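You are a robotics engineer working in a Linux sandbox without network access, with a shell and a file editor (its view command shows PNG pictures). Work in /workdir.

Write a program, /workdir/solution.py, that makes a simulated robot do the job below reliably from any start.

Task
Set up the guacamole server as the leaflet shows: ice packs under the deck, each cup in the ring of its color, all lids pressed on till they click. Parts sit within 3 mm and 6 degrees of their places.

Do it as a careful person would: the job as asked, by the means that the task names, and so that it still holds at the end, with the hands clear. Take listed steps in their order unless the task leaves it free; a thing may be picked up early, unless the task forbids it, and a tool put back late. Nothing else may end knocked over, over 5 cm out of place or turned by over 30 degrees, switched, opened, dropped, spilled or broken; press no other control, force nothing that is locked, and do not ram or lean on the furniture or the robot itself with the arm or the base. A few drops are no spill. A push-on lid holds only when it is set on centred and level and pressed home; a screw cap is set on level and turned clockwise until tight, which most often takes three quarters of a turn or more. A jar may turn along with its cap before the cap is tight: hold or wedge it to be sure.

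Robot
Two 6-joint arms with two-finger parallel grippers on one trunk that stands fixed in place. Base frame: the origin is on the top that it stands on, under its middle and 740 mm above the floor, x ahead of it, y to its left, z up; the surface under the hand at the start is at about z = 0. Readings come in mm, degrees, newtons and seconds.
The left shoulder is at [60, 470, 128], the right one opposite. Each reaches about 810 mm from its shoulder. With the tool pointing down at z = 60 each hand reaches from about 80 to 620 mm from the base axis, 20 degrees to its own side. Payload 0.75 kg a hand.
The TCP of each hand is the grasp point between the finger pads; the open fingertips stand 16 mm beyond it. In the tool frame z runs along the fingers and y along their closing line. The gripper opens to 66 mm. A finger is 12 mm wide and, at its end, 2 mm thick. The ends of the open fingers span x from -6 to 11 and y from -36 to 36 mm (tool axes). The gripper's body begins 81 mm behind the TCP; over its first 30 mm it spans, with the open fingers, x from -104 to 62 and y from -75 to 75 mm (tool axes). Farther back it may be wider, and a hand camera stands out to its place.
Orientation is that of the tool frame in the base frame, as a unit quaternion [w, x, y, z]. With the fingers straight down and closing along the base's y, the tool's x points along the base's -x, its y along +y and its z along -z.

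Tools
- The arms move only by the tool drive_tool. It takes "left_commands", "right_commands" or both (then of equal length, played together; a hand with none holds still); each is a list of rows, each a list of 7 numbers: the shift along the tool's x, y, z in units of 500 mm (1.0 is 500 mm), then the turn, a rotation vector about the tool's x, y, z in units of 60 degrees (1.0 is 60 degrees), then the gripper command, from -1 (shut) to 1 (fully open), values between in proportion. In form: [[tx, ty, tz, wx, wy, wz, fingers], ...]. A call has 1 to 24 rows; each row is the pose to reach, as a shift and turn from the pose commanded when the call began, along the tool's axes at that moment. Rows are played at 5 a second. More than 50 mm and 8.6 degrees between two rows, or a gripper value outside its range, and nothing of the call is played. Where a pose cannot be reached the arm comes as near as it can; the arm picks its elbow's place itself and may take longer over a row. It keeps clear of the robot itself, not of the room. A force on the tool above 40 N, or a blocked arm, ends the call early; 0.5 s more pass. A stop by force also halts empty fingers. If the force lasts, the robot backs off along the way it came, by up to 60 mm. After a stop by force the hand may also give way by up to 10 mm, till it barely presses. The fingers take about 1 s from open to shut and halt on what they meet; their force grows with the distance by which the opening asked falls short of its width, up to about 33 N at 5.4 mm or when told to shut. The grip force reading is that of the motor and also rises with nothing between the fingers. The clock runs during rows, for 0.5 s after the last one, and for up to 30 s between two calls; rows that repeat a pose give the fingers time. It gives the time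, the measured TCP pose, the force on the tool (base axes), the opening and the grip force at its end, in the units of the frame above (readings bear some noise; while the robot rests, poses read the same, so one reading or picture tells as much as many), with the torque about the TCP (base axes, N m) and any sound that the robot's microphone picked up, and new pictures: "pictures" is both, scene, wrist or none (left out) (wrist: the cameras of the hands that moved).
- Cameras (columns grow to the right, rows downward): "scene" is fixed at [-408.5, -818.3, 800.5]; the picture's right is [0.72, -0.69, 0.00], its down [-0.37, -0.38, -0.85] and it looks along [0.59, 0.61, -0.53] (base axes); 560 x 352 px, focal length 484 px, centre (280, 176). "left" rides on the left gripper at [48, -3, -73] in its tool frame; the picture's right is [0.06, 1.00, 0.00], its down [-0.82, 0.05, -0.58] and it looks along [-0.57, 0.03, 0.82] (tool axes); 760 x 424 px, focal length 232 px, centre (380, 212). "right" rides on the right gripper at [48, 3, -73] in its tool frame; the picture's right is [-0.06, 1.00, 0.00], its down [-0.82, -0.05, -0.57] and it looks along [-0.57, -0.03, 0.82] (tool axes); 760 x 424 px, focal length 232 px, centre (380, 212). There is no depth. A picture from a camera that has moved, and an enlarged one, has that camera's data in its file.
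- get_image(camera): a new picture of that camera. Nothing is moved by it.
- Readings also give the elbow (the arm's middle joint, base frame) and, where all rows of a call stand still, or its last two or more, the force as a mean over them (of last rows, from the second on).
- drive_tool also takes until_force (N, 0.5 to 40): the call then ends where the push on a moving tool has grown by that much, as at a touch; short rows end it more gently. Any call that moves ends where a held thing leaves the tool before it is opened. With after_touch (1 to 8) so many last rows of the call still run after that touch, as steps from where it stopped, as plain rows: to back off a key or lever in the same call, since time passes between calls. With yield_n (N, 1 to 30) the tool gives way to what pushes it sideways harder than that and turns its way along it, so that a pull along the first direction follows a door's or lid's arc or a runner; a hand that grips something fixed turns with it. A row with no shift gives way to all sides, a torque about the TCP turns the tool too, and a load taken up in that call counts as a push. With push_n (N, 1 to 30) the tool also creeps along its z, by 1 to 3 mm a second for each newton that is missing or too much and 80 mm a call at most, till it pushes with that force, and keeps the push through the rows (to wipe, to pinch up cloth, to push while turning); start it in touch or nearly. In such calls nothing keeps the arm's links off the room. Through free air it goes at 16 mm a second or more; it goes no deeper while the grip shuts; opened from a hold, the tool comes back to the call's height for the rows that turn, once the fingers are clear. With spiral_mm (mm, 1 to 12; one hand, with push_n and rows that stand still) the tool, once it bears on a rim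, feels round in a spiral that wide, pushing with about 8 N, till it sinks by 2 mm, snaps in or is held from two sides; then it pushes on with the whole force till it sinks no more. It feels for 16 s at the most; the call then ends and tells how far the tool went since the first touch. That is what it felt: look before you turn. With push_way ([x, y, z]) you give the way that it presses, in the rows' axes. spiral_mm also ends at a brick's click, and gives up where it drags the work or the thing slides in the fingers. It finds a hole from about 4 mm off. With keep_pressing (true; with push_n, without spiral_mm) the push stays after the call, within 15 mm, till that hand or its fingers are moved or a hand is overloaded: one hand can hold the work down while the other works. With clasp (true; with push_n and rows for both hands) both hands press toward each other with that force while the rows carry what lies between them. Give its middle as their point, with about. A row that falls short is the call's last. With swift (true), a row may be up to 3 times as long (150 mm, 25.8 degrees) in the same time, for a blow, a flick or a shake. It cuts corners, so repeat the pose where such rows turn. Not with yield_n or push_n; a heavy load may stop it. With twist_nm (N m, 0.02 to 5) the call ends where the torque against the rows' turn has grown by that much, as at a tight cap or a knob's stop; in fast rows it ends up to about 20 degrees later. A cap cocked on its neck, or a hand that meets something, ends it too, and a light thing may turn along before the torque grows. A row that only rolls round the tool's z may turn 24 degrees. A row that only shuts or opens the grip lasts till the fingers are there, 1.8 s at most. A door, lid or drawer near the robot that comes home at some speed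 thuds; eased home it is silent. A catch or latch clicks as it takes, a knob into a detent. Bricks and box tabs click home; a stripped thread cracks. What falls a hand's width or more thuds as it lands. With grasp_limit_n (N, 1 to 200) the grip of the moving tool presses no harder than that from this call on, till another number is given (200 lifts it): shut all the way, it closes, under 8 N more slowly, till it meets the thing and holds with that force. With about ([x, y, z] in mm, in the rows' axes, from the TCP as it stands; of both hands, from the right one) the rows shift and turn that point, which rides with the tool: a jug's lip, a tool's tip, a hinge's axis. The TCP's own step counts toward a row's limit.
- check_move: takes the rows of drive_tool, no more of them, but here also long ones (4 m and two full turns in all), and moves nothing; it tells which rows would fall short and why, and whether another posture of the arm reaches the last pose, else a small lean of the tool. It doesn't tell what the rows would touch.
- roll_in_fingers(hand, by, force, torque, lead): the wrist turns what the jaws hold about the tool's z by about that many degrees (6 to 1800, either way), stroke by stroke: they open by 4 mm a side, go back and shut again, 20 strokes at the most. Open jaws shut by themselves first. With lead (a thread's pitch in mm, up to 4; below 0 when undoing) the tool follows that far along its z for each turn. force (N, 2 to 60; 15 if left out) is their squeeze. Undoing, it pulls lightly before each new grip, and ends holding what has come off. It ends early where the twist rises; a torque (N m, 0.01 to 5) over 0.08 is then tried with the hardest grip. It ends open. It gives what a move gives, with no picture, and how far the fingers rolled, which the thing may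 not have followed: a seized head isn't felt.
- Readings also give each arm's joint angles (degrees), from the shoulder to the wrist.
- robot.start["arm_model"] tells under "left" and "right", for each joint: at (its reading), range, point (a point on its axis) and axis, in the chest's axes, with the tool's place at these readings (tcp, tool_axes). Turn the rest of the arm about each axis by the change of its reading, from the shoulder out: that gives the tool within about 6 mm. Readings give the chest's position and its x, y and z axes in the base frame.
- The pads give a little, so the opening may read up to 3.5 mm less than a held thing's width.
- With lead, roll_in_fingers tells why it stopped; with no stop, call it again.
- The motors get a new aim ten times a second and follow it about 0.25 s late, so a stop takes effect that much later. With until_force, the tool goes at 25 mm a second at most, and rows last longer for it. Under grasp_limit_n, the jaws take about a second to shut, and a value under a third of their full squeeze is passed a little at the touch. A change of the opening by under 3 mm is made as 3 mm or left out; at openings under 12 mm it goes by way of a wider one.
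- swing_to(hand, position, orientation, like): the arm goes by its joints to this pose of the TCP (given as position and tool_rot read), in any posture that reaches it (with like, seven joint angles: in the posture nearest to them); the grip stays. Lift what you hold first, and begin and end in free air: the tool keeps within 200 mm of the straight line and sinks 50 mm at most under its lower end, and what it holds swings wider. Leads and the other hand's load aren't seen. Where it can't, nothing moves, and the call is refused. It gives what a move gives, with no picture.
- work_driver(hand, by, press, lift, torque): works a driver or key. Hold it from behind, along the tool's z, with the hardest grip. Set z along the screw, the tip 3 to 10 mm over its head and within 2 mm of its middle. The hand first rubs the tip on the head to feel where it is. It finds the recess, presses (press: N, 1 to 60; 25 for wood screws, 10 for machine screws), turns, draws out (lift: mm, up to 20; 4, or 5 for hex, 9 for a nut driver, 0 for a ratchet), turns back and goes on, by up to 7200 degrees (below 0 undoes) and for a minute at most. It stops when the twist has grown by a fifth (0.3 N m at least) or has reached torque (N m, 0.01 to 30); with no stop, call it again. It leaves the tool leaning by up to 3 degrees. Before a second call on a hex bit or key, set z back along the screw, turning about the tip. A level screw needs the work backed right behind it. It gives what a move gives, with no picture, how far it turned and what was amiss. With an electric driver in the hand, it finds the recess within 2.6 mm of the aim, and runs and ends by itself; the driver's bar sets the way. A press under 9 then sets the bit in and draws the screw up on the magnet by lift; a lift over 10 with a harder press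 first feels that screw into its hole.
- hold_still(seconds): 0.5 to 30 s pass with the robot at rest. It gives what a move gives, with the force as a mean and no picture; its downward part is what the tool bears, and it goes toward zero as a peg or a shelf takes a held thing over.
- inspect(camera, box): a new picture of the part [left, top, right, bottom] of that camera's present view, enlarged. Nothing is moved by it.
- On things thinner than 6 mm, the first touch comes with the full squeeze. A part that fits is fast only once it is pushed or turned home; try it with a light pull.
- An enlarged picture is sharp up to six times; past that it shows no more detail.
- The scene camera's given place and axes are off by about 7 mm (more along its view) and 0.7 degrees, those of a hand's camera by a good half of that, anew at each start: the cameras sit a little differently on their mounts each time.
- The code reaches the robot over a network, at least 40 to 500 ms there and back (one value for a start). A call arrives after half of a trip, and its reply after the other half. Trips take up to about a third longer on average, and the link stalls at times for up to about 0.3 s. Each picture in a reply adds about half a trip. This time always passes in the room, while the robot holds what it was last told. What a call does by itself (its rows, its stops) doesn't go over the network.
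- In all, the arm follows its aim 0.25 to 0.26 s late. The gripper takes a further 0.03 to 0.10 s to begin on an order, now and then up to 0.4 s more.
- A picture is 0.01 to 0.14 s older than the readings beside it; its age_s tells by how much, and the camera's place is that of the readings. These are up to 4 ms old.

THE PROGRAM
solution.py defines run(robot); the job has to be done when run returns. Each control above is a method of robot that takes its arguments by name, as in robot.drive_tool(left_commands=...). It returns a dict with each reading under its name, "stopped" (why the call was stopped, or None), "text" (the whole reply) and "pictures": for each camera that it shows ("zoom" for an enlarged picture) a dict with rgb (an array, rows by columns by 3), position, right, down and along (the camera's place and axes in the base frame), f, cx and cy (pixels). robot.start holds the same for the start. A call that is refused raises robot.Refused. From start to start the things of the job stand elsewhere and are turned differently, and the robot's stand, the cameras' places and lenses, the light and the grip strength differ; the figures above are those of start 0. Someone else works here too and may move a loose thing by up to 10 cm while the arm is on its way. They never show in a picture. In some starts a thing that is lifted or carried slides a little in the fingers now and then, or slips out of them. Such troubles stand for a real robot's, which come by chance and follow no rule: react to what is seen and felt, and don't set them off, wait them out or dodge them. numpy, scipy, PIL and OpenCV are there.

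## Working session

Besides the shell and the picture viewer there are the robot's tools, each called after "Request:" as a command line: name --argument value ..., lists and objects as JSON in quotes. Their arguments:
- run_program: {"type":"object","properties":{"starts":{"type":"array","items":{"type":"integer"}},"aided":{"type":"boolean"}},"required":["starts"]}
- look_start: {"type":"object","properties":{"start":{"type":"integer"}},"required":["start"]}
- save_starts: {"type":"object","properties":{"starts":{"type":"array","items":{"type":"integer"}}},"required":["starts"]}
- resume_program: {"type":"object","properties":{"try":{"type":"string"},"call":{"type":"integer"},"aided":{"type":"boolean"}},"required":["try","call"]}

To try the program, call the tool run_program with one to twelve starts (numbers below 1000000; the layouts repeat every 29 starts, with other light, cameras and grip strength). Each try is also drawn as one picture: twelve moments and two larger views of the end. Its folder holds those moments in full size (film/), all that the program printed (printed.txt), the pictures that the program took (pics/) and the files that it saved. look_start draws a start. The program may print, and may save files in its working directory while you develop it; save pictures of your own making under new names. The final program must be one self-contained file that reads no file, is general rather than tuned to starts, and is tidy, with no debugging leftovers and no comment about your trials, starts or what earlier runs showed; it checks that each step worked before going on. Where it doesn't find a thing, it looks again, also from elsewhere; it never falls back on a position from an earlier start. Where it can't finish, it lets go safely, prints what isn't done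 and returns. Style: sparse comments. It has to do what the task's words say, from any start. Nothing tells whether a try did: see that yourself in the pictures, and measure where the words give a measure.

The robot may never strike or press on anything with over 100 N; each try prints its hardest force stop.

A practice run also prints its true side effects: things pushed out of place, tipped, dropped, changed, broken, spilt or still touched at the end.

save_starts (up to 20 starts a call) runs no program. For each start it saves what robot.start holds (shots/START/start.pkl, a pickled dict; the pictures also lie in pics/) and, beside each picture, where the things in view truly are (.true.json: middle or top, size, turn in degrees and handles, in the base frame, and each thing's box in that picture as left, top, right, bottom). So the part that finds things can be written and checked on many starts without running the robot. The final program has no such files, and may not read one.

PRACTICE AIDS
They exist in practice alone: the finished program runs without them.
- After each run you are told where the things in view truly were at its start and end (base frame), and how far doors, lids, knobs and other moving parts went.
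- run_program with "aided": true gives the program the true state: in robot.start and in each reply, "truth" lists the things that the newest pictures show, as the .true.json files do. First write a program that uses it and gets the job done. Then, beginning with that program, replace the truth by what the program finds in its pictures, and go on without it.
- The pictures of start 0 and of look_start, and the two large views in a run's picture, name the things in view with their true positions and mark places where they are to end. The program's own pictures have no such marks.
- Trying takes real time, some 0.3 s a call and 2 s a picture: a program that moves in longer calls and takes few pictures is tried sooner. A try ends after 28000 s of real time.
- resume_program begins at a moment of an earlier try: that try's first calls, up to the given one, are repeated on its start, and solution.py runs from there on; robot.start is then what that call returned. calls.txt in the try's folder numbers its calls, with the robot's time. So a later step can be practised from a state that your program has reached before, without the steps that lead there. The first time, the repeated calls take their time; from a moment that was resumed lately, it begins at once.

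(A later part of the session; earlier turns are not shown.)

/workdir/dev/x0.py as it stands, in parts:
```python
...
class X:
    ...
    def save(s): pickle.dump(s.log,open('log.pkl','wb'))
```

View /workdir/runs/047_start1002/film.png

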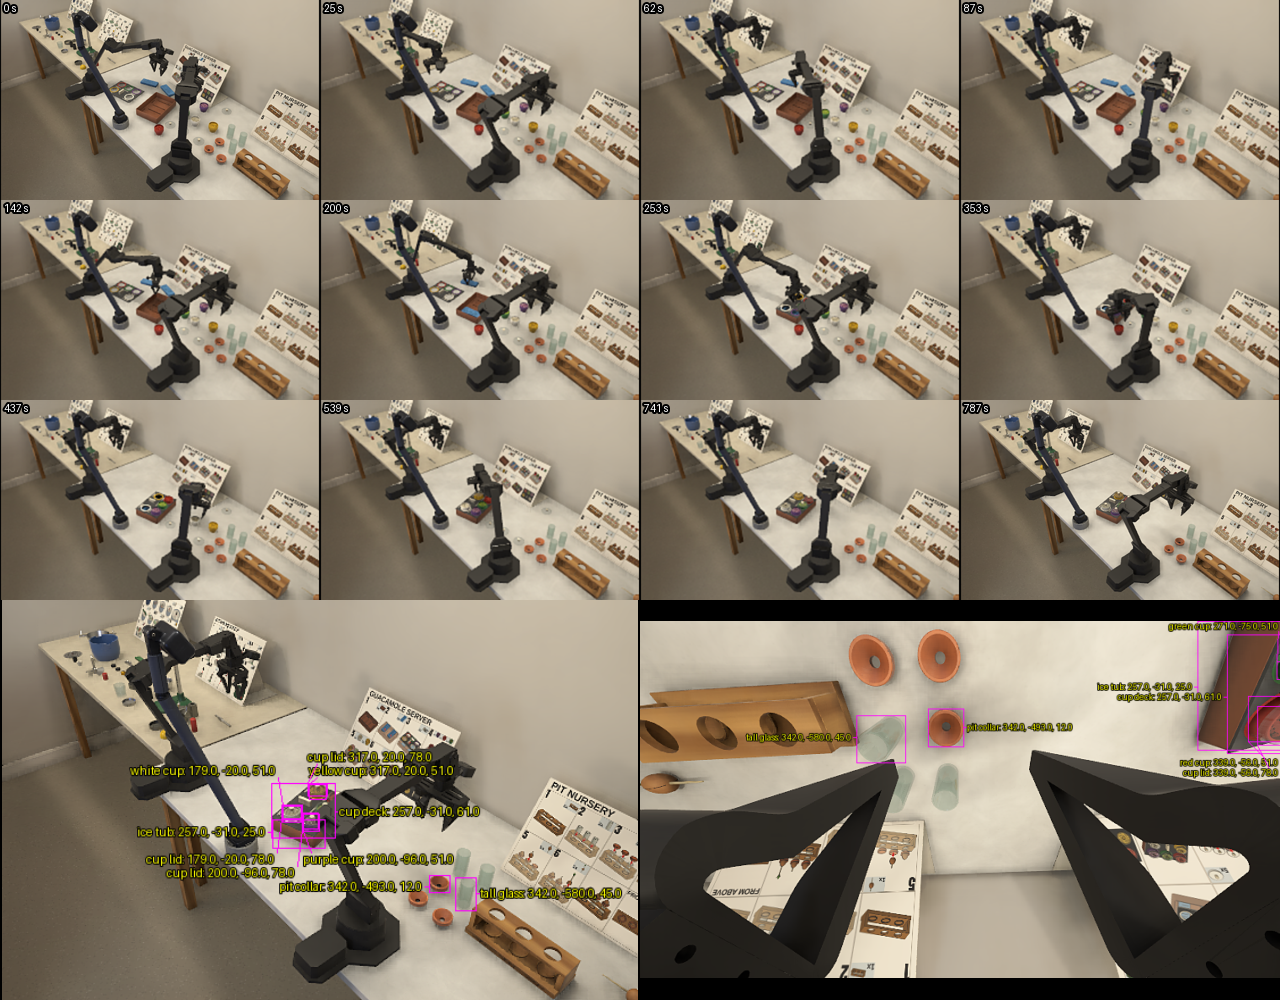

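Request:
run_program --starts '[1007,1008,1009,1010,1011,1012]'

```text
start 1007: the program ran to its end; ended at 837 s after 445 calls; force stops 0; side effects: none; picture: runs/050_start1007/film.png
truly, at the start (base frame, mm): ice tub middle [218.0, 18.0, 25.0], turned 17.0 degrees; ice pack middle [417.0, 330.0, 10.0], turned -130.0 degrees; ice pack middle [453.0, 130.0, 10.0], turned -6.0 degrees; cup deck middle [153.0, 256.0, 18.0], turned -172.0 degrees; green cup middle [340.0, -173.0, 23.0], turned -98.0 degrees; red cup middle [347.0, -404.0, 23.0], turned -139.0 degrees; purple cup middle [565.0, -304.0, 23.0], turned 110.0 degrees; yellow cup middle [448.0, -180.0, 23.0], turned -43.0 degrees; white cup middle [413.0, -303.0, 23.0], turned -58.0 degrees; cup lid middle [221.0, -181.0, 11.0], turned -70.0 degrees; cup lid middle [68.0, -226.0, 11.0], turned 53.0 degrees; cup lid middle [155.0, -346.0, 11.0], turned 11.0 degrees; cup lid middle [510.0, -425.0, 11.0], turned -27.0 degrees; cup lid middle [437.0, -39.0, 11.0], turned -81.0 degrees; guacamole server leaflet middle [616.0, -7.0, 133.0], turned -90.0 degrees; tall glass middle [427.0, -498.0, 45.0], turned -90.0 degrees
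truly, at the end (base frame, mm): ice tub middle [218.0, 18.0, 25.0], turned 17.0 degrees; cup deck middle [217.0, 19.0, 61.0], turned -163.0 degrees; green cup middle [232.0, -26.0, 51.0], turned -95.0 degrees; red cup middle [300.0, -4.0, 51.0], turned -137.0 degrees; purple cup middle [162.0, -46.0, 51.0], turned -112.0 degrees; yellow cup middle [276.0, 71.0, 51.0], turned -23.0 degrees; white cup middle [138.0, 30.0, 51.0], turned -13.0 degrees; cup lid middle [138.0, 30.0, 78.0], turned -83.0 degrees; cup lid middle [300.0, -4.0, 78.0], turned 25.0 degrees; cup lid middle [232.0, -26.0, 78.0], turned 13.0 degrees; cup lid middle [162.0, -46.0, 78.0], turned 50.0 degrees; cup lid middle [276.0, 71.0, 78.0], turned -63.0 degrees; tall glass middle [342.0, -580.0, 45.0], turned -90.0 degrees; pit collar middle [342.0, -493.0, 12.0], turned -90.0 degrees; tall glass middle [427.0, -498.0, 45.0], turned -90.0 degrees; pit collar middle [254.0, -493.0, 12.0], turned -90.0 degrees
The server is set up.

start 1008: the program ran to its end; ended at 896 s after 484 calls; force stops 0; side effects: none; picture: runs/050_start1008/film.png
truly, at the start (base frame, mm): ice tub middle [191.0, 138.0, 25.0], turned 169.0 degrees; ice pack middle [447.0, 404.0, 10.0], turned 9.0 degrees; ice pack middle [446.0, 255.0, 10.0], turned 0.0 degrees; cup deck middle [285.0, 420.0, 18.0], turned -74.0 degrees; green cup middle [253.0, -89.0, 23.0], turned 98.0 degrees; red cup middle [360.0, -310.0, 23.0], turned -69.0 degrees; purple cup middle [538.0, -196.0, 23.0], turned -54.0 degrees; yellow cup middle [460.0, -43.0, 23.0], turned -92.0 degrees; white cup middle [362.0, -214.0, 23.0], turned -123.0 degrees; cup lid middle [359.0, -68.0, 11.0], turned -68.0 degrees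; cup lid middle [466.0, -318.0, 11.0], turned 133.0 degrees; cup lid middle [420.0, 65.0, 11.0], turned -58.0 degrees; guacamole server leaflet middle [624.0, 137.0, 133.0], turned -94.0 degrees; pit collar middle [254.0, -393.0, 12.0], turned -90.0 degrees; pit collar middle [342.0, -393.0, 12.0], turned -90.0 degrees; tall glass middle [427.0, -398.0, 45.0], turned -90.0 degrees
truly, at the end (base frame, mm): ice tub middle [191.0, 139.0, 25.0], turned 169.0 degrees; cup deck middle [192.0, 139.0, 61.0], turned 169.0 degrees; green cup middle [183.0, 94.0, 51.0], turned 132.0 degrees; red cup middle [254.0, 80.0, 51.0], turned 56.0 degrees; purple cup middle [113.0, 107.0, 51.0], turned 40.0 degrees; yellow cup middle [268.0, 157.0, 51.0], turned -73.0 degrees; white cup middle [128.0, 186.0, 51.0], turned -59.0 degrees; cup lid middle [128.0, 186.0, 78.0], turned -57.0 degrees; cup lid middle [113.0, 107.0, 78.0], turned -33.0 degrees; cup lid middle [183.0, 94.0, 78.0], turned -153.0 degrees; cup lid middle [254.0, 80.0, 78.0], turned -102.0 degrees; cup lid middle [268.0, 157.0, 78.0], turned -68.0 degrees; tall glass middle [342.0, -480.0, 45.0], turned -90.0 degrees; pit collar middle [254.0, -480.0, 12.0], turned -90.0 degrees; tall glass middle [427.0, -480.0, 45.0], turned -90.0 degrees; pit collar middle [254.0, -393.0, 12.0], turned -90.0 degrees
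The server is set up.

start 1009: the program ran to its end; ended at 1656 s after 771 calls; force stops 0; side effects: none; picture: runs/050_start1009/film.png
truly, at the start (base frame, mm): ice tub middle [235.0, 244.0, 25.0], turned 176.0 degrees; ice pack middle [511.0, 483.0, 10.0], turned -135.0 degrees; ice pack middle [439.0, 299.0, 10.0], turned 26.0 degrees; cup deck middle [308.0, 558.0, 18.0], turned 0.0 degrees; green cup middle [539.0, -82.0, 23.0], turned 76.0 degrees; red cup middle [420.0, -53.0, 23.0], turned 109.0 degrees; purple cup middle [134.0, -263.0, 23.0], turned -142.0 degrees; yellow cup middle [482.0, -173.0, 23.0], turned -66.0 degrees; white cup middle [218.0, 27.0, 23.0], turned -11.0 degrees; cup lid middle [333.0, 48.0, 11.0], turned 115.0 degrees; cup lid middle [123.0, -137.0, 11.0], turned 45.0 degrees; cup lid middle [289.0, -189.0, 11.0], turned -6.0 degrees; cup lid middle [384.0, -163.0, 11.0], turned 91.0 degrees; cup lid middle [457.0, 102.0, 11.0], turned 137.0 degrees; tall glass middle [427.0, -380.0, 45.0], turned -90.0 degrees; tall glass middle [342.0, -380.0, 45.0], turned -90.0 degrees
truly, at the end (base frame, mm): ice tub middle [236.0, 238.0, 25.0], turned 178.0 degrees; cup deck middle [236.0, 238.0, 61.0], turned 178.0 degrees; green cup middle [235.0, 192.0, 51.0], turned -76.0 degrees; red cup middle [306.0, 191.0, 51.0], turned 146.0 degrees; purple cup middle [163.0, 194.0, 51.0], turned 72.0 degrees; yellow cup middle [309.0, 269.0, 51.0], turned -159.0 degrees; white cup middle [164.0, 273.0, 51.0], turned -28.0 degrees; cup lid middle [164.0, 273.0, 78.0], turned 104.0 degrees; cup lid middle [163.0, 194.0, 78.0], turned 74.0 degrees; cup lid middle [235.0, 192.0, 79.0], turned 4.0 degrees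; cup lid middle [306.0, 191.0, 78.0], turned 147.0 degrees; cup lid middle [309.0, 269.0, 78.0], turned 8.0 degrees; tall glass middle [342.0, -380.0, 45.0], turned -90.0 degrees; sprouting rack middle [317.0, -570.0, 41.0], turned -90.0 degrees; pit collar middle [254.0, -380.0, 12.0], turned -90.0 degrees; tall glass middle [427.0, -380.0, 45.0], turned -90.0 degrees
The yellow closed cup has left its ring.
Trying again: the left hand was stopped: stopped in row 15 (left hand): the held thing left the tool; the commanded pose is now the measured one
The server is set up.

start 1010: the program ran to its end; ended at 802 s after 470 calls; force stops 0; side effects: none; picture: runs/050_start1010/film.png
truly, at the start (base frame, mm): ice tub middle [315.0, 75.0, 25.0], turned -88.0 degrees; ice pack middle [518.0, 406.0, 10.0], turned 27.0 degrees; ice pack middle [478.0, 221.0, 10.0], turned 8.0 degrees; cup deck middle [268.0, 397.0, 18.0], turned -136.0 degrees; green cup middle [483.0, -60.0, 23.0], turned 35.0 degrees; red cup middle [145.0, -314.0, 23.0], turned 148.0 degrees; purple cup middle [382.0, -258.0, 23.0], turned 153.0 degrees; yellow cup middle [122.0, 31.0, 23.0], turned -124.0 degrees; white cup middle [376.0, -156.0, 23.0], turned -125.0 degrees; cup lid middle [149.0, 201.0, 11.0], turned -78.0 degrees; cup lid middle [151.0, -67.0, 11.0], turned -158.0 degrees; cup lid middle [556.0, -230.0, 11.0], turned -95.0 degrees; cup lid middle [273.0, -303.0, 11.0], turned 75.0 degrees; cup lid middle [173.0, -218.0, 11.0], turned 69.0 degrees; guacamole server leaflet middle [635.0, 80.0, 133.0], turned -90.0 degrees; tall glass middle [427.0, -398.0, 45.0], turned -90.0 degrees
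truly, at the end (base frame, mm): ice tub middle [315.0, 75.0, 25.0], turned -88.0 degrees; cup deck middle [315.0, 76.0, 61.0], turned -88.0 degrees; green cup middle [361.0, 78.0, 51.0], turned 54.0 degrees; red cup middle [358.0, 149.0, 51.0], turned -180.0 degrees; purple cup middle [364.0, 4.0, 51.0], turned 170.0 degrees; yellow cup middle [279.0, 147.0, 51.0], turned -154.0 degrees; white cup middle [286.0, 3.0, 51.0], turned -107.0 degrees; cup lid middle [358.0, 149.0, 78.0], turned -46.0 degrees; cup lid middle [279.0, 147.0, 78.0], turned -141.0 degrees; cup lid middle [364.0, 4.0, 78.0], turned -63.0 degrees; cup lid middle [286.0, 3.0, 78.0], turned 48.0 degrees; cup lid middle [361.0, 78.0, 78.0], turned 85.0 degrees; tall glass middle [342.0, -480.0, 45.0], turned -90.0 degrees; pit collar middle [254.0, -480.0, 12.0], turned -90.0 degrees; tall glass middle [427.0, -480.0, 45.0], turned -90.0 degrees; pit collar middle [342.0, -393.0, 12.0], turned -90.0 degrees
The server is set up.

start 1011: the program ran to its end; ended at 705 s after 444 calls; force stops 0; side effects: none; picture: runs/050_start1011/film.png
truly, at the start (base frame, mm): ice tub middle [309.0, -13.0, 25.0], turned -93.0 degrees; ice pack middle [389.0, 186.0, 10.0], turned 132.0 degrees; ice pack middle [126.0, 56.0, 10.0], turned 153.0 degrees; cup deck middle [175.0, 261.0, 18.0], turned -174.0 degrees; green cup middle [337.0, -218.0, 23.0], turned -87.0 degrees; red cup middle [556.0, -349.0, 23.0], turned -136.0 degrees; purple cup middle [447.0, -292.0, 23.0], turned -90.0 degrees; yellow cup middle [468.0, -193.0, 23.0], turned -15.0 degrees; white cup middle [65.0, -271.0, 23.0], turned -117.0 degrees; cup lid middle [115.0, -102.0, 11.0], turned 73.0 degrees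; cup lid middle [196.0, -281.0, 11.0], turned -78.0 degrees; cup lid middle [300.0, -319.0, 11.0], turned -122.0 degrees; cup lid middle [403.0, -385.0, 11.0], turned -76.0 degrees; cup lid middle [459.0, -44.0, 11.0], turned -156.0 degrees; tall glass middle [427.0, -498.0, 45.0], turned -90.0 degrees; pit collar middle [342.0, -493.0, 12.0], turned -90.0 degrees
truly, at the end (base frame, mm): ice tub middle [309.0, -13.0, 25.0], turned -93.0 degrees; cup deck middle [309.0, -12.0, 61.0], turned -93.0 degrees; green cup middle [355.0, -14.0, 51.0], turned -74.0 degrees; red cup middle [358.0, 59.0, 51.0], turned -123.0 degrees; purple cup middle [352.0, -87.0, 51.0], turned -78.0 degrees; yellow cup middle [280.0, 62.0, 51.0], turned 14.0 degrees; white cup middle [273.0, -82.0, 51.0], turned -164.0 degrees; cup lid middle [358.0, 59.0, 78.0], turned 99.0 degrees; cup lid middle [273.0, -82.0, 78.0], turned -79.0 degrees; cup lid middle [355.0, -14.0, 78.0], turned -95.0 degrees; cup lid middle [352.0, -87.0, 78.0], turned -34.0 degrees; cup lid middle [280.0, 62.0, 78.0], turned -143.0 degrees; tall glass middle [342.0, -580.0, 45.0], turned -90.0 degrees; pit collar middle [254.0, -493.0, 12.0], turned -90.0 degrees; pit collar middle [342.0, -493.0, 12.0], turned -90.0 degrees; tall glass middle [427.0, -498.0, 45.0], turned -90.0 degrees
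The server is set up.

start 1012: the program ran to its end; ended at 829 s after 475 calls; force stops 0; side effects: none; picture: runs/050_start1012/film.png
truly, at the start (base frame, mm): ice tub middle [318.0, -50.0, 25.0], turned -92.0 degrees; ice pack middle [514.0, 312.0, 10.0], turned -49.0 degrees; ice pack middle [480.0, 74.0, 10.0], turned -9.0 degrees; cup deck middle [237.0, 236.0, 18.0], turned -78.0 degrees; green cup middle [356.0, -380.0, 23.0], turned -154.0 degrees; red cup middle [472.0, -165.0, 23.0], turned -142.0 degrees; purple cup middle [471.0, -70.0, 23.0], turned 37.0 degrees; yellow cup middle [500.0, -425.0, 23.0], turned -75.0 degrees; white cup middle [358.0, -250.0, 23.0], turned -66.0 degrees; cup lid middle [92.0, -105.0, 11.0], turned -117.0 degrees; cup lid middle [204.0, -289.0, 11.0], turned -90.0 degrees; cup lid middle [248.0, -407.0, 11.0], turned -106.0 degrees; cup lid middle [561.0, -301.0, 11.0], turned -109.0 degrees; cup lid middle [129.0, 19.0, 11.0], turned 73.0 degrees; guacamole server leaflet middle [636.0, -17.0, 133.0], turned -89.0 degrees; pit collar middle [342.0, -493.0, 12.0], turned -90.0 degrees
truly, at the end (base frame, mm): ice tub middle [318.0, -50.0, 25.0], turned -92.0 degrees; cup deck middle [317.0, -49.0, 61.0], turned -92.0 degrees; green cup middle [364.0, -50.0, 51.0], turned -142.0 degrees; red cup middle [365.0, 21.0, 51.0], turned -130.0 degrees; purple cup middle [362.0, -122.0, 51.0], turned 36.0 degrees; yellow cup middle [286.0, 25.0, 51.0], turned -29.0 degrees; white cup middle [283.0, -120.0, 51.0], turned -52.0 degrees; cup lid middle [365.0, 21.0, 78.0], turned -149.0 degrees; cup lid middle [364.0, -50.0, 78.0], turned -77.0 degrees; cup lid middle [283.0, -120.0, 78.0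], turned -136.0 degrees; cup lid middle [362.0, -122.0, 78.0], turned 10.0 degrees; cup lid middle [286.0, 25.0, 78.0], turned 25.0 degrees; pit collar middle [342.0, -493.0, 12.0], turned -90.0 degrees; tall glass middle [342.0, -580.0, 45.0], turned -90.0 degrees; pit collar middle [254.0, -493.0, 12.0], turned -90.0 degrees; tall glass middle [427.0, -498.0, 45.0], turned -90.0 degrees
The server is set up.
```

View /workdir/runs/050_start1009/film.png

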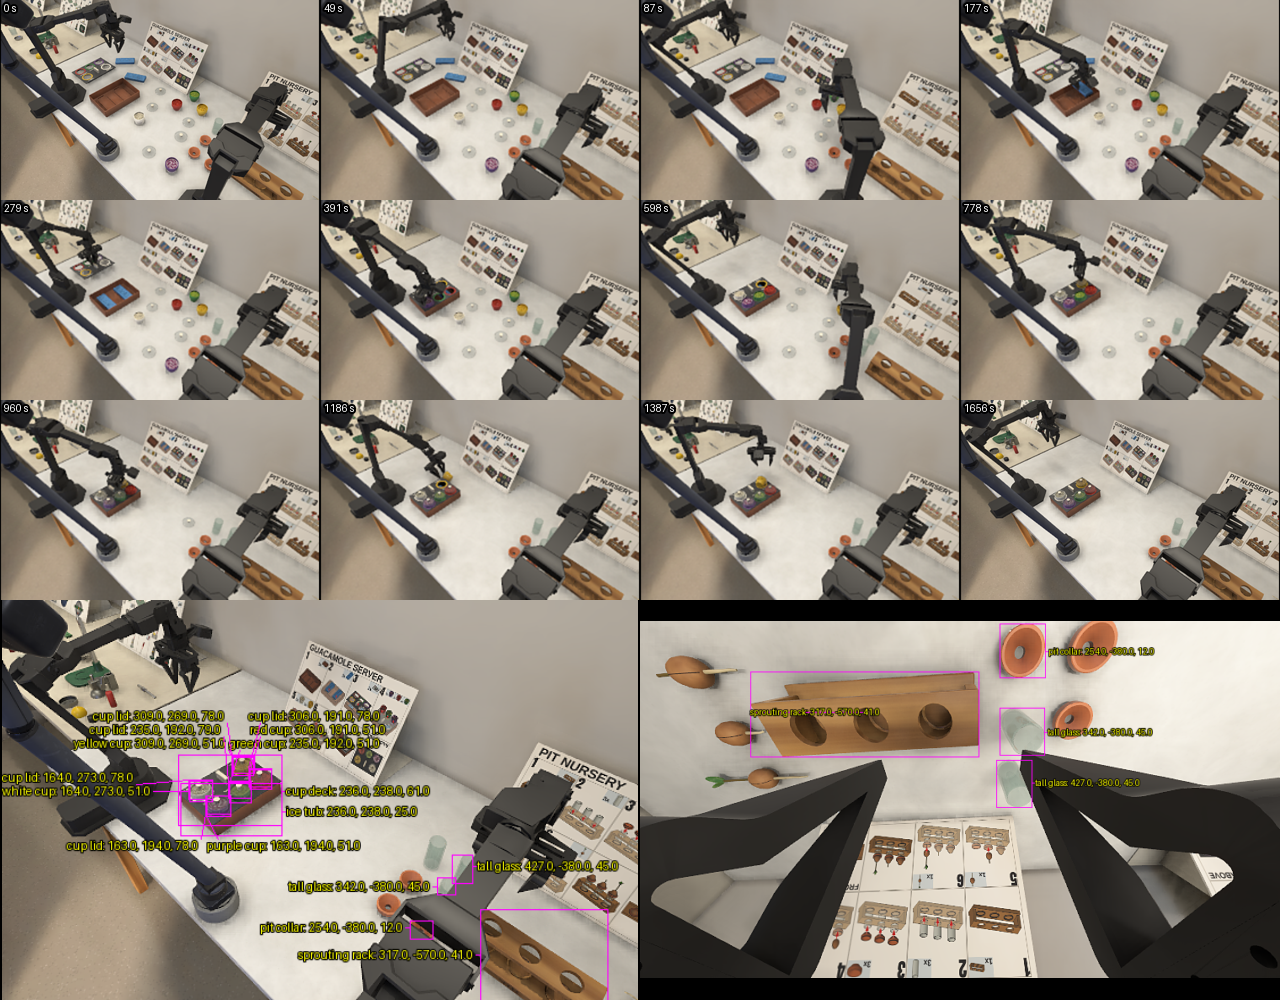

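```bash
cd /workdir; R=runs/050_start1009; awk '$1>=360{printf "%s:%s%s ", $1,$2,($4=="drive_tool"?"":"("$4")")}' $R/calls.txt; echo; ls $R/pics | grep png | sed 's/.png//; s/_left/L/; s/_right/R/' | tr '\n' ' '; ls $R/film
```

```text
360:736.3 361:738.1 362:739.3 363:740.3 364:744.4 365:745.4 366:748.4 367:749.4 368:750.6 369:752.7 370:754.7 371:755.7 372:757.7 373:758.9 374:759.9 375:762.3 376:764.4 377:765.4 378:768.9 379:769.9 380:772.2 381:774.0 382:775.2 383:777.2 384:778.5 385:779.7 386:782.0 387:783.8 388:785.4 389:786.6 390:787.9 391:789.7 392:791.1 393:792.5 394:793.8 395:795.6 396:796.9 397:797.9 398:800.3 399:801.4 400:805.0 401:806.1 402:807.3 403:809.3 404:811.4 405:812.4 406:814.4 407:815.4 408:816.5 409:818.9 410:820.9 411:821.9 412:826.3 413:827.3 414:829.5 415:831.4 416:832.6 417:834.6 418:835.9 419:837.1 420:839.8 421:841.6 422:843.2 423:844.4 424:845.6 425:847.5 426:848.9 427:850.1 428:852.0 429:854.0 430:855.0 431:856.5 432:857.5 433:865.3 434:869.4 435:870.4 436:871.7 437:873.9 438:875.9 439:876.9 440:878.9 441:880.0 442:881.0 443:883.5 444:885.5 445:886.5 446:890.4 447:892.4 448:894.4 449:896.2 450:897.5 451:899.3 452:901.1 453:902.9 454:907.6 455:911.5 456:912.6 457:913.8 458:915.8 459:917.9 460:918.9 461:920.9 462:921.9 463:923.0 464:925.4 465:927.4 466:928.4 467:931.3 468:932.3 469:934.6 470:936.4 471:937.6 472:939.7 473:940.9 474:942.1 475:944.5 476:946.4 477:948.0 478:949.2 479:950.4 480:952.3 481:953.7 482:955.1 483:956.6 484:957.8 485:959.6 486:960.9 487:961.9 488:963.3 489:964.4 490:971.2 491:974.4 492:975.5 493:976.7 494:978.9 495:980.9 496:982.0 497:984.0 498:985.0 499:986.0 500:988.4 501:990.5 502:991.5 503:995.5 504:997.6 505:999.6 506:1001.4 507:1002.7 508:1004.5 509:1006.3 510:1008.1 511:1012.8 512:1016.6 513:1017.7 514:1018.9 515:1020.9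 516:1023.0 517:1024.0 518:1026.0 519:1027.0 520:1028.0 521:1030.5 522:1032.5 523:1033.5 524:1037.0 525:1038.0 526:1040.3 527:1041.6 528:1042.8 529:1044.6 530:1045.8 531:1047.2 532:1049.4 533:1051.2 534:1052.9 535:1054.1 536:1055.3 537:1057.1 538:1058.5 539:1060.0 540:1061.4 541:1062.8 542:1064.2 543:1065.5 544:1067.3 545:1068.5 546:1069.6 547:1071.8 548:1072.8 549:1075.1 550:1076.1 551:1077.6 552:1078.6 553:1080.7 554:1081.7 555:1083.9 556:1085.0 557:1088.0 558:1089.0 559:1093.5 560:1094.5 561:1095.6 562:1098.7 563:1099.7 564:1104.1 565:1105.2 566:1106.2 567:1110.8 568:1111.8 569:1116.7 570:1120.5 571:1121.5 572:1126.0 573:1127.0 574:1128.0 575:1132.6 576:1133.7 577:1150.2 578:1153.2 579:1154.2 580:1158.0 581:1159.0 582:1163.4 583:1164.4 584:1165.4 585:1170.0 586:1171.1 587:1175.6 588:1178.4 589:1180.4 590:1182.5 591:1183.5 592:1186.3 593:1187.3 594:1188.4 595:1190.8 596:1193.2 597:1194.2 598:1200.2 599:1201.2 600:1207.1 601:1211.4 602:1212.4 603:1217.0 604:1218.0 605:1219.0 606:1223.5 607:1224.5 608:1225.6 609:1229.9 610:1233.5 611:1237.9 612:1239.7 613:1241.8 614:1242.8(swing_to) 615:1246.8 616:1250.3 617:1251.3 618:1255.7 619:1256.7 620:1257.8 621:1262.4 622:1263.4 623:1275.2 624:1279.0 625:1280.0 626:1284.4 627:1285.5 628:1286.5 629:1291.1 630:1292.1 631:1309.0 632:1310.0 633:1314.6 634:1316.8 635:1317.8 636:1322.2 637:1323.3 638:1324.3 639:1328.9 640:1329.9 641:1339.5 642:1340.5 643:1344.8 644:1347.3 645:1348.3 646:1352.7 647:1353.7 648:1354.8 649:1359.4 650:1360.4 651:1364.0 652:1366.0 653:1368.0 654:1369.0 655:1371.1 656:1378.0 657:1379.0 658:1383.3 659:1386.0 660:1387.0 661:1391.4 662:1392.4 663:1393.5 664:1398.2 665:1399.2 666:1408.9 667:1412.8 668:1414.6 669:1415.6 670:1425.2 671:1428.9 672:1429.9 673:1434.2 674:1437.4 675:1438.5 676:1442.9 677:1443.9 678:1445.0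 679:1449.6 680:1450.6 681:1454.5 682:1455.5 683:1460.0 684:1461.4 685:1462.4 686:1465.2 687:1466.3 688:1469.7 689:1470.7 690:1475.1 691:1477.6 692:1478.6 693:1481.2 694:1482.2 695:1486.5 696:1488.6 697:1489.6 698:1492.4 699:1493.5 700:1496.9 701:1497.9 702:1500.5 703:1503.8 704:1504.8 705:1509.0 706:1510.4 707:1511.5 708:1514.4 709:1515.4 710:1518.9 711:1519.9 712:1524.1 713:1526.6 714:1527.6 715:1530.2 716:1531.2 717:1535.6 718:1537.7 719:1538.7 720:1542.5 721:1543.5 722:1547.3 723:1548.4 724:1551.2 725:1552.2 726:1554.9 727:1558.8 728:1559.8 729:1564.2 730:1565.2 731:1566.3 732:1570.9 733:1571.9 734:1585.4 735:1589.2 736:1591.8 737:1592.8 738:1594.1 739:1596.1 740:1597.9 741:1600.6 742:1601.6 743:1602.6 744:1605.0 745:1607.5 746:1608.5 747:1613.4 748:1615.8 749:1616.8 750:1619.1 751:1620.3 752:1621.5 753:1623.5 754:1625.8 755:1627.2 756:1629.0 757:1630.9 758:1632.7 759:1635.9 760:1637.0 761:1639.4 762:1640.4 763:1642.8 764:1643.8 765:1645.3 766:1646.3 767:1648.4 768:1649.4 769:1651.7 770:1652.7 771:1655.3 
000L 000R 000_scene 006L 010L 013L 015L 020L 022L 026L 029L 031L 036R 040R 043R 045R 050R 052R 056R 059R 061R 064R 067R 069R 074L 077L 079L 084L 091L 094L 105L 109L 113L 117L 124L 127L 138L 141L 146L 153L 156L 167L 171R 175R 182R 194L 198L 205L 207L 219L 221L 226L 232L 234L 246L 250R 254R 260R 272L 276L 283L 285L 297L 299L 303L 309L 312L 323L 327R 331R 337R 349L 353L 359L 361L 373L 375L 377L 381L 388L 390L 411L 413L 415L 419L 425L 427L 446L 448L 450L 454L 461L 463L 480L 482L 486R 490R 496R 508L 512L 518L 520L 540L 542L 545R 549R 555R 567L 571L 577L 579L 601L 603L 605L 607L 609L 611L 613L 616L 618L 621L 623L 626L 630L 632L 635L 637L 640L 642L 647L 654L 656L 659R 662R 665R 675L 678L 680L 683L 686L 688L 690L 694L 697L 699L 701L 704L 707L 709L 713L 716L 719L 723L 725L 729L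 732L 735L 738L 740L 742L 746L 748L 750L 753L 755L 758L 760L 762L 765R 768R 770R 772R 775R 777R 780R 783R 785R 787R 790L 793L 795L 799L 808L 811L 823L 825L 827L 829L 831L 833L 00_0s.png
01_49s.png
02_87s.png
03_177s.png
04_279s.png
05_391s.png
06_598s.png
07_778s.png
08_960s.png
09_1186s.png
10_1387s.png
11_1656s.png
```

```bash
cd /workdir; diff solution.py tmp/final_a.py && echo same; cat > tmp/sheet.py <<'EOF'
import sys,glob
from PIL import Image,ImageDraw
run=sys.argv[1];ns=sys.argv[2:]
W,H=506,282
S=Image.new('RGB',(W*3,H*((len(ns)+2)//3)))
for i,n in enumerate(ns):
    f=[g for g in glob.glob(f'runs/{run}/pics/{int(n):03d}_*.png')][0]
    im=Image.open(f).convert('RGB').resize((W,H));ImageDraw.Draw(im).text((4,4),f.split('/')[-1],fill=(255,255,0))
    S.paste(im,(i%3*W,i//3*H))
S.save('tmp/sheet.png')
EOF
python tmp/sheet.py 050_start1009 446 448 540 542 577 579 601 603 605 607 609 611
```

```text
same
```

View /workdir/tmp/sheet.png

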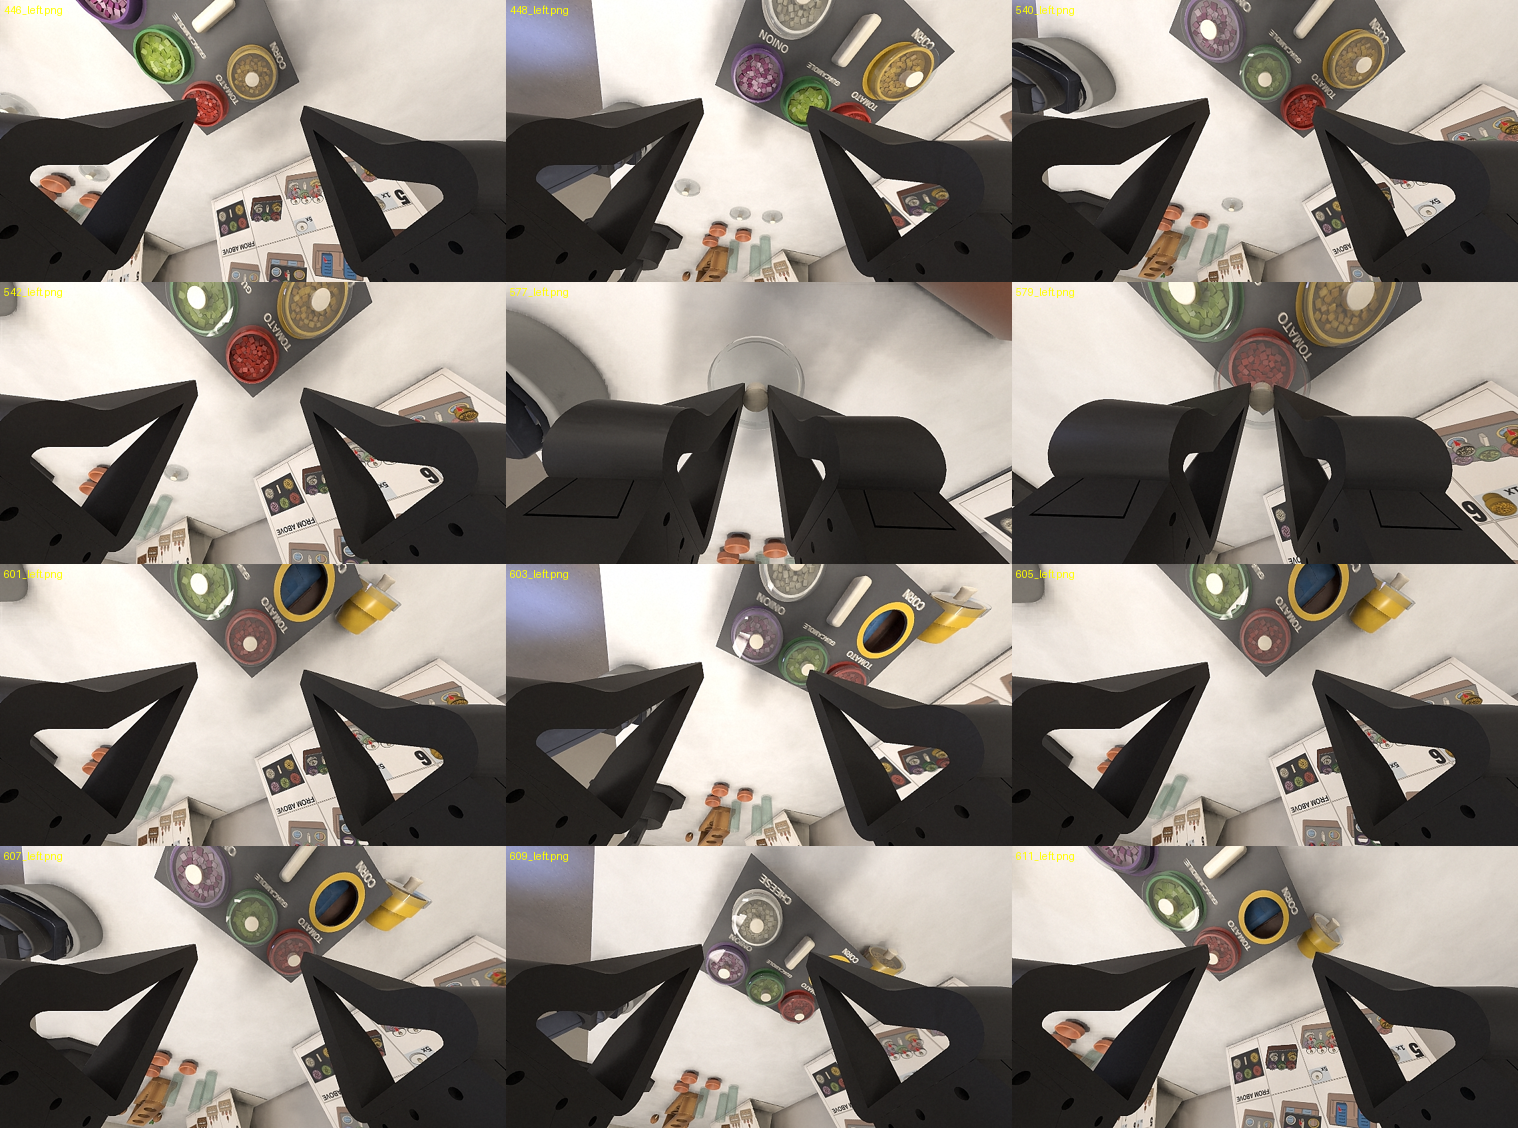

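```bash
cd /workdir; cat > solution.py <<'EOF'
def run(robot):
    print('\n'.join(l for l in robot.start['text'].split('\n') if not l.startswith(('right', 'chest'))))
EOF
```

```text
(no output)
```

Request:
resume_program --try "050_start1009" --call 541

```text
start 1009: the program ran to its end; ended at 1063 s after 0 calls; force stops 0; side effects: server yellow lid is still touched; picture: runs/051_start1009/film.png
truly, at the start (base frame, mm): ice tub middle [235.0, 244.0, 25.0], turned 176.0 degrees; ice pack middle [511.0, 483.0, 10.0], turned -135.0 degrees; ice pack middle [439.0, 299.0, 10.0], turned 26.0 degrees; cup deck middle [308.0, 558.0, 18.0], turned 0.0 degrees; green cup middle [539.0, -82.0, 23.0], turned 76.0 degrees; red cup middle [420.0, -53.0, 23.0], turned 109.0 degrees; purple cup middle [134.0, -263.0, 23.0], turned -142.0 degrees; yellow cup middle [482.0, -173.0, 23.0], turned -66.0 degrees; white cup middle [218.0, 27.0, 23.0], turned -11.0 degrees; cup lid middle [333.0, 48.0, 11.0], turned 115.0 degrees; cup lid middle [123.0, -137.0, 11.0], turned 45.0 degrees; cup lid middle [289.0, -189.0, 11.0], turned -6.0 degrees; cup lid middle [384.0, -163.0, 11.0], turned 91.0 degrees; cup lid middle [457.0, 102.0, 11.0], turned 137.0 degrees; tall glass middle [427.0, -380.0, 45.0], turned -90.0 degrees; tall glass middle [342.0, -380.0, 45.0], turned -90.0 degrees
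truly, at the end (base frame, mm): ice tub middle [236.0, 238.0, 25.0], turned 178.0 degrees; ice pack middle [181.0, 240.0, 16.0], turned 178.0 degrees; ice pack middle [290.0, 235.0, 16.0], turned -2.0 degrees; cup deck middle [236.0, 238.0, 61.0], turned 178.0 degrees; green cup middle [234.0, 193.0, 51.0], turned -76.0 degrees; red cup middle [306.0, 189.0, 51.0], turned 147.0 degrees; purple cup middle [163.0, 196.0, 51.0], turned 68.0 degrees; yellow cup middle [386.0, 317.0, 27.0], turned -158.0 degrees; white cup middle [166.0, 273.0, 51.0], turned -37.0 degrees; cup lid middle [166.0, 273.0, 78.0], turned 95.0 degrees; cup lid middle [163.0, 196.0, 78.0], turned 70.0 degrees; cup lid middle [234.0, 193.0, 78.0], turned 3.0 degrees; cup lid middle [306.0, 190.0, 78.0], turned 148.0 degrees; tall glass middle [342.0, -380.0, 45.0], turned -90.0 degrees; sprouting rack middle [317.0, -570.0, 41.0], turned -90.0 degrees; pit collar middle [254.0, -380.0, 12.0], turned -90.0 degrees
time_s: 1062.8
left_position: [311.2, 191.4, 104.4]
left_tool_rot: [-0.007, 0.391, 0.92, -0.001]
left_ft_force: [0.5, -0.5, 22.6]
left_wrist_torque: [0.1, 0.07, 0.02]
left_gripper_width: 0.0
left_grasp_force: 25.0
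left_joint angles: [47.7, 7.8, 0.0, 104.4, 0.5, 68.6, 1.5]
left_elbow: [127.1, 395.9, 417.0]
left joints allow a turn about the tool's z of: [170.0, -170.0]
```

Request:
resume_program --try "050_start1009" --call 542

```text
start 1009: the program ran to its end; ended at 1064 s after 0 calls; force stops 0; side effects: server yellow lid is still touched; picture: runs/052_start1009/film.png
truly, at the start (base frame, mm): ice tub middle [235.0, 244.0, 25.0], turned 176.0 degrees; ice pack middle [511.0, 483.0, 10.0], turned -135.0 degrees; ice pack middle [439.0, 299.0, 10.0], turned 26.0 degrees; cup deck middle [308.0, 558.0, 18.0], turned 0.0 degrees; green cup middle [539.0, -82.0, 23.0], turned 76.0 degrees; red cup middle [420.0, -53.0, 23.0], turned 109.0 degrees; purple cup middle [134.0, -263.0, 23.0], turned -142.0 degrees; yellow cup middle [482.0, -173.0, 23.0], turned -66.0 degrees; white cup middle [218.0, 27.0, 23.0], turned -11.0 degrees; cup lid middle [333.0, 48.0, 11.0], turned 115.0 degrees; cup lid middle [123.0, -137.0, 11.0], turned 45.0 degrees; cup lid middle [289.0, -189.0, 11.0], turned -6.0 degrees; cup lid middle [384.0, -163.0, 11.0], turned 91.0 degrees; cup lid middle [457.0, 102.0, 11.0], turned 137.0 degrees; tall glass middle [427.0, -380.0, 45.0], turned -90.0 degrees; tall glass middle [342.0, -380.0, 45.0], turned -90.0 degrees
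truly, at the end (base frame, mm): ice tub middle [236.0, 238.0, 25.0], turned 178.0 degrees; ice pack middle [290.0, 235.0, 16.0], turned -2.0 degrees; cup deck middle [236.0, 238.0, 61.0], turned 178.0 degrees; green cup middle [234.0, 193.0, 51.0], turned -76.0 degrees; red cup middle [306.0, 189.0, 51.0], turned 147.0 degrees; purple cup middle [163.0, 196.0, 51.0], turned 68.0 degrees; yellow cup middle [386.0, 317.0, 27.0], turned -158.0 degrees; white cup middle [166.0, 273.0, 51.0], turned -37.0 degrees; cup lid middle [166.0, 273.0, 78.0], turned 95.0 degrees; cup lid middle [163.0, 196.0, 78.0], turned 70.0 degrees; cup lid middle [234.0, 193.0, 78.0], turned 3.0 degrees; cup lid middle [306.0, 189.0, 78.0], turned 148.0 degrees; cup lid middle [376.0, 340.0, 34.0], turned 18.0 degrees; tall glass middle [342.0, -380.0, 45.0], turned -90.0 degrees; sprouting rack middle [317.0, -570.0, 41.0], turned -90.0 degrees; pit collar middle [254.0, -380.0, 12.0], turned -90.0 degrees
time_s: 1064.2
left_position: [311.1, 191.0, 103.8]
left_tool_rot: [-0.007, 0.391, 0.92, -0.002]
left_ft_force: [1.2, -2.0, 26.4]
left_wrist_torque: [0.13, 0.05, 0.02]
left_gripper_width: 0.0
left_grasp_force: 25.0
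left_joint angles: [47.7, 7.9, 0.0, 104.4, 0.5, 68.4, 1.5]
left_elbow: [127.1, 395.9, 417.0]
left joints allow a turn about the tool's z of: [170.0, -170.0]
heard: snap
```

Request:
resume_program --try "050_start1009" --call 537

```text
start 1009: the program ran to its end; ended at 1057 s after 0 calls; force stops 0; side effects: server yellow lid is still touched; picture: runs/053_start1009/film.png
truly, at the start (base frame, mm): ice tub middle [235.0, 244.0, 25.0], turned 176.0 degrees; ice pack middle [511.0, 483.0, 10.0], turned -135.0 degrees; ice pack middle [439.0, 299.0, 10.0], turned 26.0 degrees; cup deck middle [308.0, 558.0, 18.0], turned 0.0 degrees; green cup middle [539.0, -82.0, 23.0], turned 76.0 degrees; red cup middle [420.0, -53.0, 23.0], turned 109.0 degrees; purple cup middle [134.0, -263.0, 23.0], turned -142.0 degrees; yellow cup middle [482.0, -173.0, 23.0], turned -66.0 degrees; white cup middle [218.0, 27.0, 23.0], turned -11.0 degrees; cup lid middle [333.0, 48.0, 11.0], turned 115.0 degrees; cup lid middle [123.0, -137.0, 11.0], turned 45.0 degrees; cup lid middle [289.0, -189.0, 11.0], turned -6.0 degrees; cup lid middle [384.0, -163.0, 11.0], turned 91.0 degrees; cup lid middle [457.0, 102.0, 11.0], turned 137.0 degrees; tall glass middle [427.0, -380.0, 45.0], turned -90.0 degrees; tall glass middle [342.0, -380.0, 45.0], turned -90.0 degrees
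truly, at the end (base frame, mm): ice tub middle [236.0, 238.0, 25.0], turned 178.0 degrees; ice pack middle [181.0, 240.0, 16.0], turned 178.0 degrees; ice pack middle [290.0, 235.0, 16.0], turned -2.0 degrees; cup deck middle [236.0, 238.0, 61.0], turned 178.0 degrees; green cup middle [234.0, 193.0, 51.0], turned -76.0 degrees; red cup middle [306.0, 189.0, 51.0], turned 147.0 degrees; purple cup middle [163.0, 196.0, 51.0], turned 68.0 degrees; yellow cup middle [386.0, 317.0, 27.0], turned -158.0 degrees; white cup middle [166.0, 273.0, 51.0], turned -37.0 degrees; cup lid middle [166.0, 273.0, 78.0], turned 95.0 degrees; cup lid middle [163.0, 196.0, 78.0], turned 70.0 degrees; cup lid middle [234.0, 193.0, 78.0], turned 3.0 degrees; cup lid middle [306.0, 189.0, 79.0], turned 148.0 degrees; tall glass middle [342.0, -380.0, 45.0], turned -90.0 degrees; sprouting rack middle [317.0, -570.0, 41.0], turned -90.0 degrees; pit collar middle [254.0, -380.0, 12.0], turned -90.0 degrees
time_s: 1057.1
left_position: [311.2, 191.0, 104.9]
left_tool_rot: [-0.01, 0.388, 0.921, 0.001]
left_ft_force: [1.1, -1.2, 8.4]
left_wrist_torque: [0.14, 0.24, 0.07]
left_gripper_width: 0.0
left_grasp_force: 25.0
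left_joint angles: [47.7, 8.1, 0.0, 103.9, 0.5, 69.2, 1.8]
left_elbow: [128.1, 394.9, 417.0]
left joints allow a turn about the tool's z of: [170.0, -170.0]
```

Request:
resume_program --try "050_start1009" --call 531

```text
start 1009: the program ran to its end; ended at 1047 s after 0 calls; force stops 0; side effects: server yellow lid is still touched; picture: runs/054_start1009/film.png
truly, at the start (base frame, mm): ice tub middle [235.0, 244.0, 25.0], turned 176.0 degrees; ice pack middle [511.0, 483.0, 10.0], turned -135.0 degrees; ice pack middle [439.0, 299.0, 10.0], turned 26.0 degrees; cup deck middle [308.0, 558.0, 18.0], turned 0.0 degrees; green cup middle [539.0, -82.0, 23.0], turned 76.0 degrees; red cup middle [420.0, -53.0, 23.0], turned 109.0 degrees; purple cup middle [134.0, -263.0, 23.0], turned -142.0 degrees; yellow cup middle [482.0, -173.0, 23.0], turned -66.0 degrees; white cup middle [218.0, 27.0, 23.0], turned -11.0 degrees; cup lid middle [333.0, 48.0, 11.0], turned 115.0 degrees; cup lid middle [123.0, -137.0, 11.0], turned 45.0 degrees; cup lid middle [289.0, -189.0, 11.0], turned -6.0 degrees; cup lid middle [384.0, -163.0, 11.0], turned 91.0 degrees; cup lid middle [457.0, 102.0, 11.0], turned 137.0 degrees; tall glass middle [427.0, -380.0, 45.0], turned -90.0 degrees; tall glass middle [342.0, -380.0, 45.0], turned -90.0 degrees
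truly, at the end (base frame, mm): ice tub middle [236.0, 238.0, 25.0], turned 178.0 degrees; ice pack middle [181.0, 240.0, 16.0], turned 178.0 degrees; ice pack middle [290.0, 235.0, 16.0], turned -2.0 degrees; cup deck middle [236.0, 238.0, 61.0], turned 178.0 degrees; green cup middle [234.0, 193.0, 51.0], turned -76.0 degrees; red cup middle [306.0, 189.0, 51.0], turned 147.0 degrees; purple cup middle [163.0, 196.0, 51.0], turned 68.0 degrees; yellow cup middle [386.0, 317.0, 27.0], turned -158.0 degrees; white cup middle [166.0, 273.0, 51.0], turned -37.0 degrees; cup lid middle [166.0, 273.0, 78.0], turned 95.0 degrees; cup lid middle [163.0, 196.0, 78.0], turned 70.0 degrees; cup lid middle [234.0, 193.0, 78.0], turned 3.0 degrees; cup lid middle [306.0, 190.0, 80.0], turned 148.0 degrees; tall glass middle [342.0, -380.0, 45.0], turned -90.0 degrees; sprouting rack middle [317.0, -570.0, 41.0], turned -90.0 degrees; pit collar middle [254.0, -380.0, 12.0], turned -90.0 degrees
time_s: 1047.2
left_position: [307.9, 192.1, 96.8]
left_tool_rot: [-0.012, 0.387, 0.922, -0.003]
left_ft_force: [0.5, -0.5, -3.3]
left_wrist_torque: [-0.05, -0.02, 0.03]
left_gripper_width: 14.1
left_grasp_force: 33.2
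left_joint angles: [47.8, 8.1, 0.0, 105.5, 1.0, 67.5, 1.8]
left_elbow: [128.1, 394.9, 417.0]
left joints allow a turn about the tool's z of: [170.0, -170.0]
```

Request:
resume_program --try "050_start1009" --call 528

```text
start 1009: the program ran to its end; ended at 1043 s after 0 calls; force stops 0; side effects: server yellow lid is still touched; picture: runs/055_start1009/film.png
truly, at the start (base frame, mm): ice tub middle [235.0, 244.0, 25.0], turned 176.0 degrees; ice pack middle [511.0, 483.0, 10.0], turned -135.0 degrees; ice pack middle [439.0, 299.0, 10.0], turned 26.0 degrees; cup deck middle [308.0, 558.0, 18.0], turned 0.0 degrees; green cup middle [539.0, -82.0, 23.0], turned 76.0 degrees; red cup middle [420.0, -53.0, 23.0], turned 109.0 degrees; purple cup middle [134.0, -263.0, 23.0], turned -142.0 degrees; yellow cup middle [482.0, -173.0, 23.0], turned -66.0 degrees; white cup middle [218.0, 27.0, 23.0], turned -11.0 degrees; cup lid middle [333.0, 48.0, 11.0], turned 115.0 degrees; cup lid middle [123.0, -137.0, 11.0], turned 45.0 degrees; cup lid middle [289.0, -189.0, 11.0], turned -6.0 degrees; cup lid middle [384.0, -163.0, 11.0], turned 91.0 degrees; cup lid middle [457.0, 102.0, 11.0], turned 137.0 degrees; tall glass middle [427.0, -380.0, 45.0], turned -90.0 degrees; tall glass middle [342.0, -380.0, 45.0], turned -90.0 degrees
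truly, at the end (base frame, mm): ice tub middle [238.0, 238.0, 25.0], turned 177.0 degrees; ice pack middle [182.0, 240.0, 16.0], turned 177.0 degrees; ice pack middle [291.0, 234.0, 16.0], turned -3.0 degrees; cup deck middle [238.0, 238.0, 61.0], turned 178.0 degrees; green cup middle [235.0, 193.0, 51.0], turned -74.0 degrees; red cup middle [307.0, 189.0, 51.0], turned 140.0 degrees; purple cup middle [164.0, 196.0, 51.0], turned 71.0 degrees; yellow cup middle [311.0, 269.0, 51.0], turned -33.0 degrees; white cup middle [168.0, 275.0, 51.0], turned -38.0 degrees; cup lid middle [168.0, 275.0, 78.0], turned 94.0 degrees; cup lid middle [164.0, 196.0, 78.0], turned 73.0 degrees; cup lid middle [235.0, 193.0, 78.0], turned 6.0 degrees; cup lid middle [307.0, 189.0, 89.0], turned 148.0 degrees; cup lid middle [311.0, 269.0, 78.0], turned 134.0 degrees; tall glass middle [342.0, -380.0, 45.0], turned -90.0 degrees; sprouting rack middle [317.0, -570.0, 41.0], turned -90.0 degrees
time_s: 1042.8
left_position: [309.6, 191.8, 106.5]
left_tool_rot: [-0.013, 0.383, 0.924, -0.001]
left_ft_force: [0.4, -0.1, 4.2]
left_wrist_torque: [0.14, 0.14, 0.04]
left_gripper_width: 14.1
left_grasp_force: 33.2
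left_joint angles: [47.7, 7.8, 0.0, 104.0, 0.8, 69.6, 2.3]
left_elbow: [127.1, 395.9, 417.0]
left joints allow a turn about the tool's z of: [170.0, -170.0]
```

```bash
cd /workdir; python tmp/sheet.py 050_start1009 647 654 656 675 680 686 699 713 719 735 738 740 799 811 829
```

```text
(no output)
```

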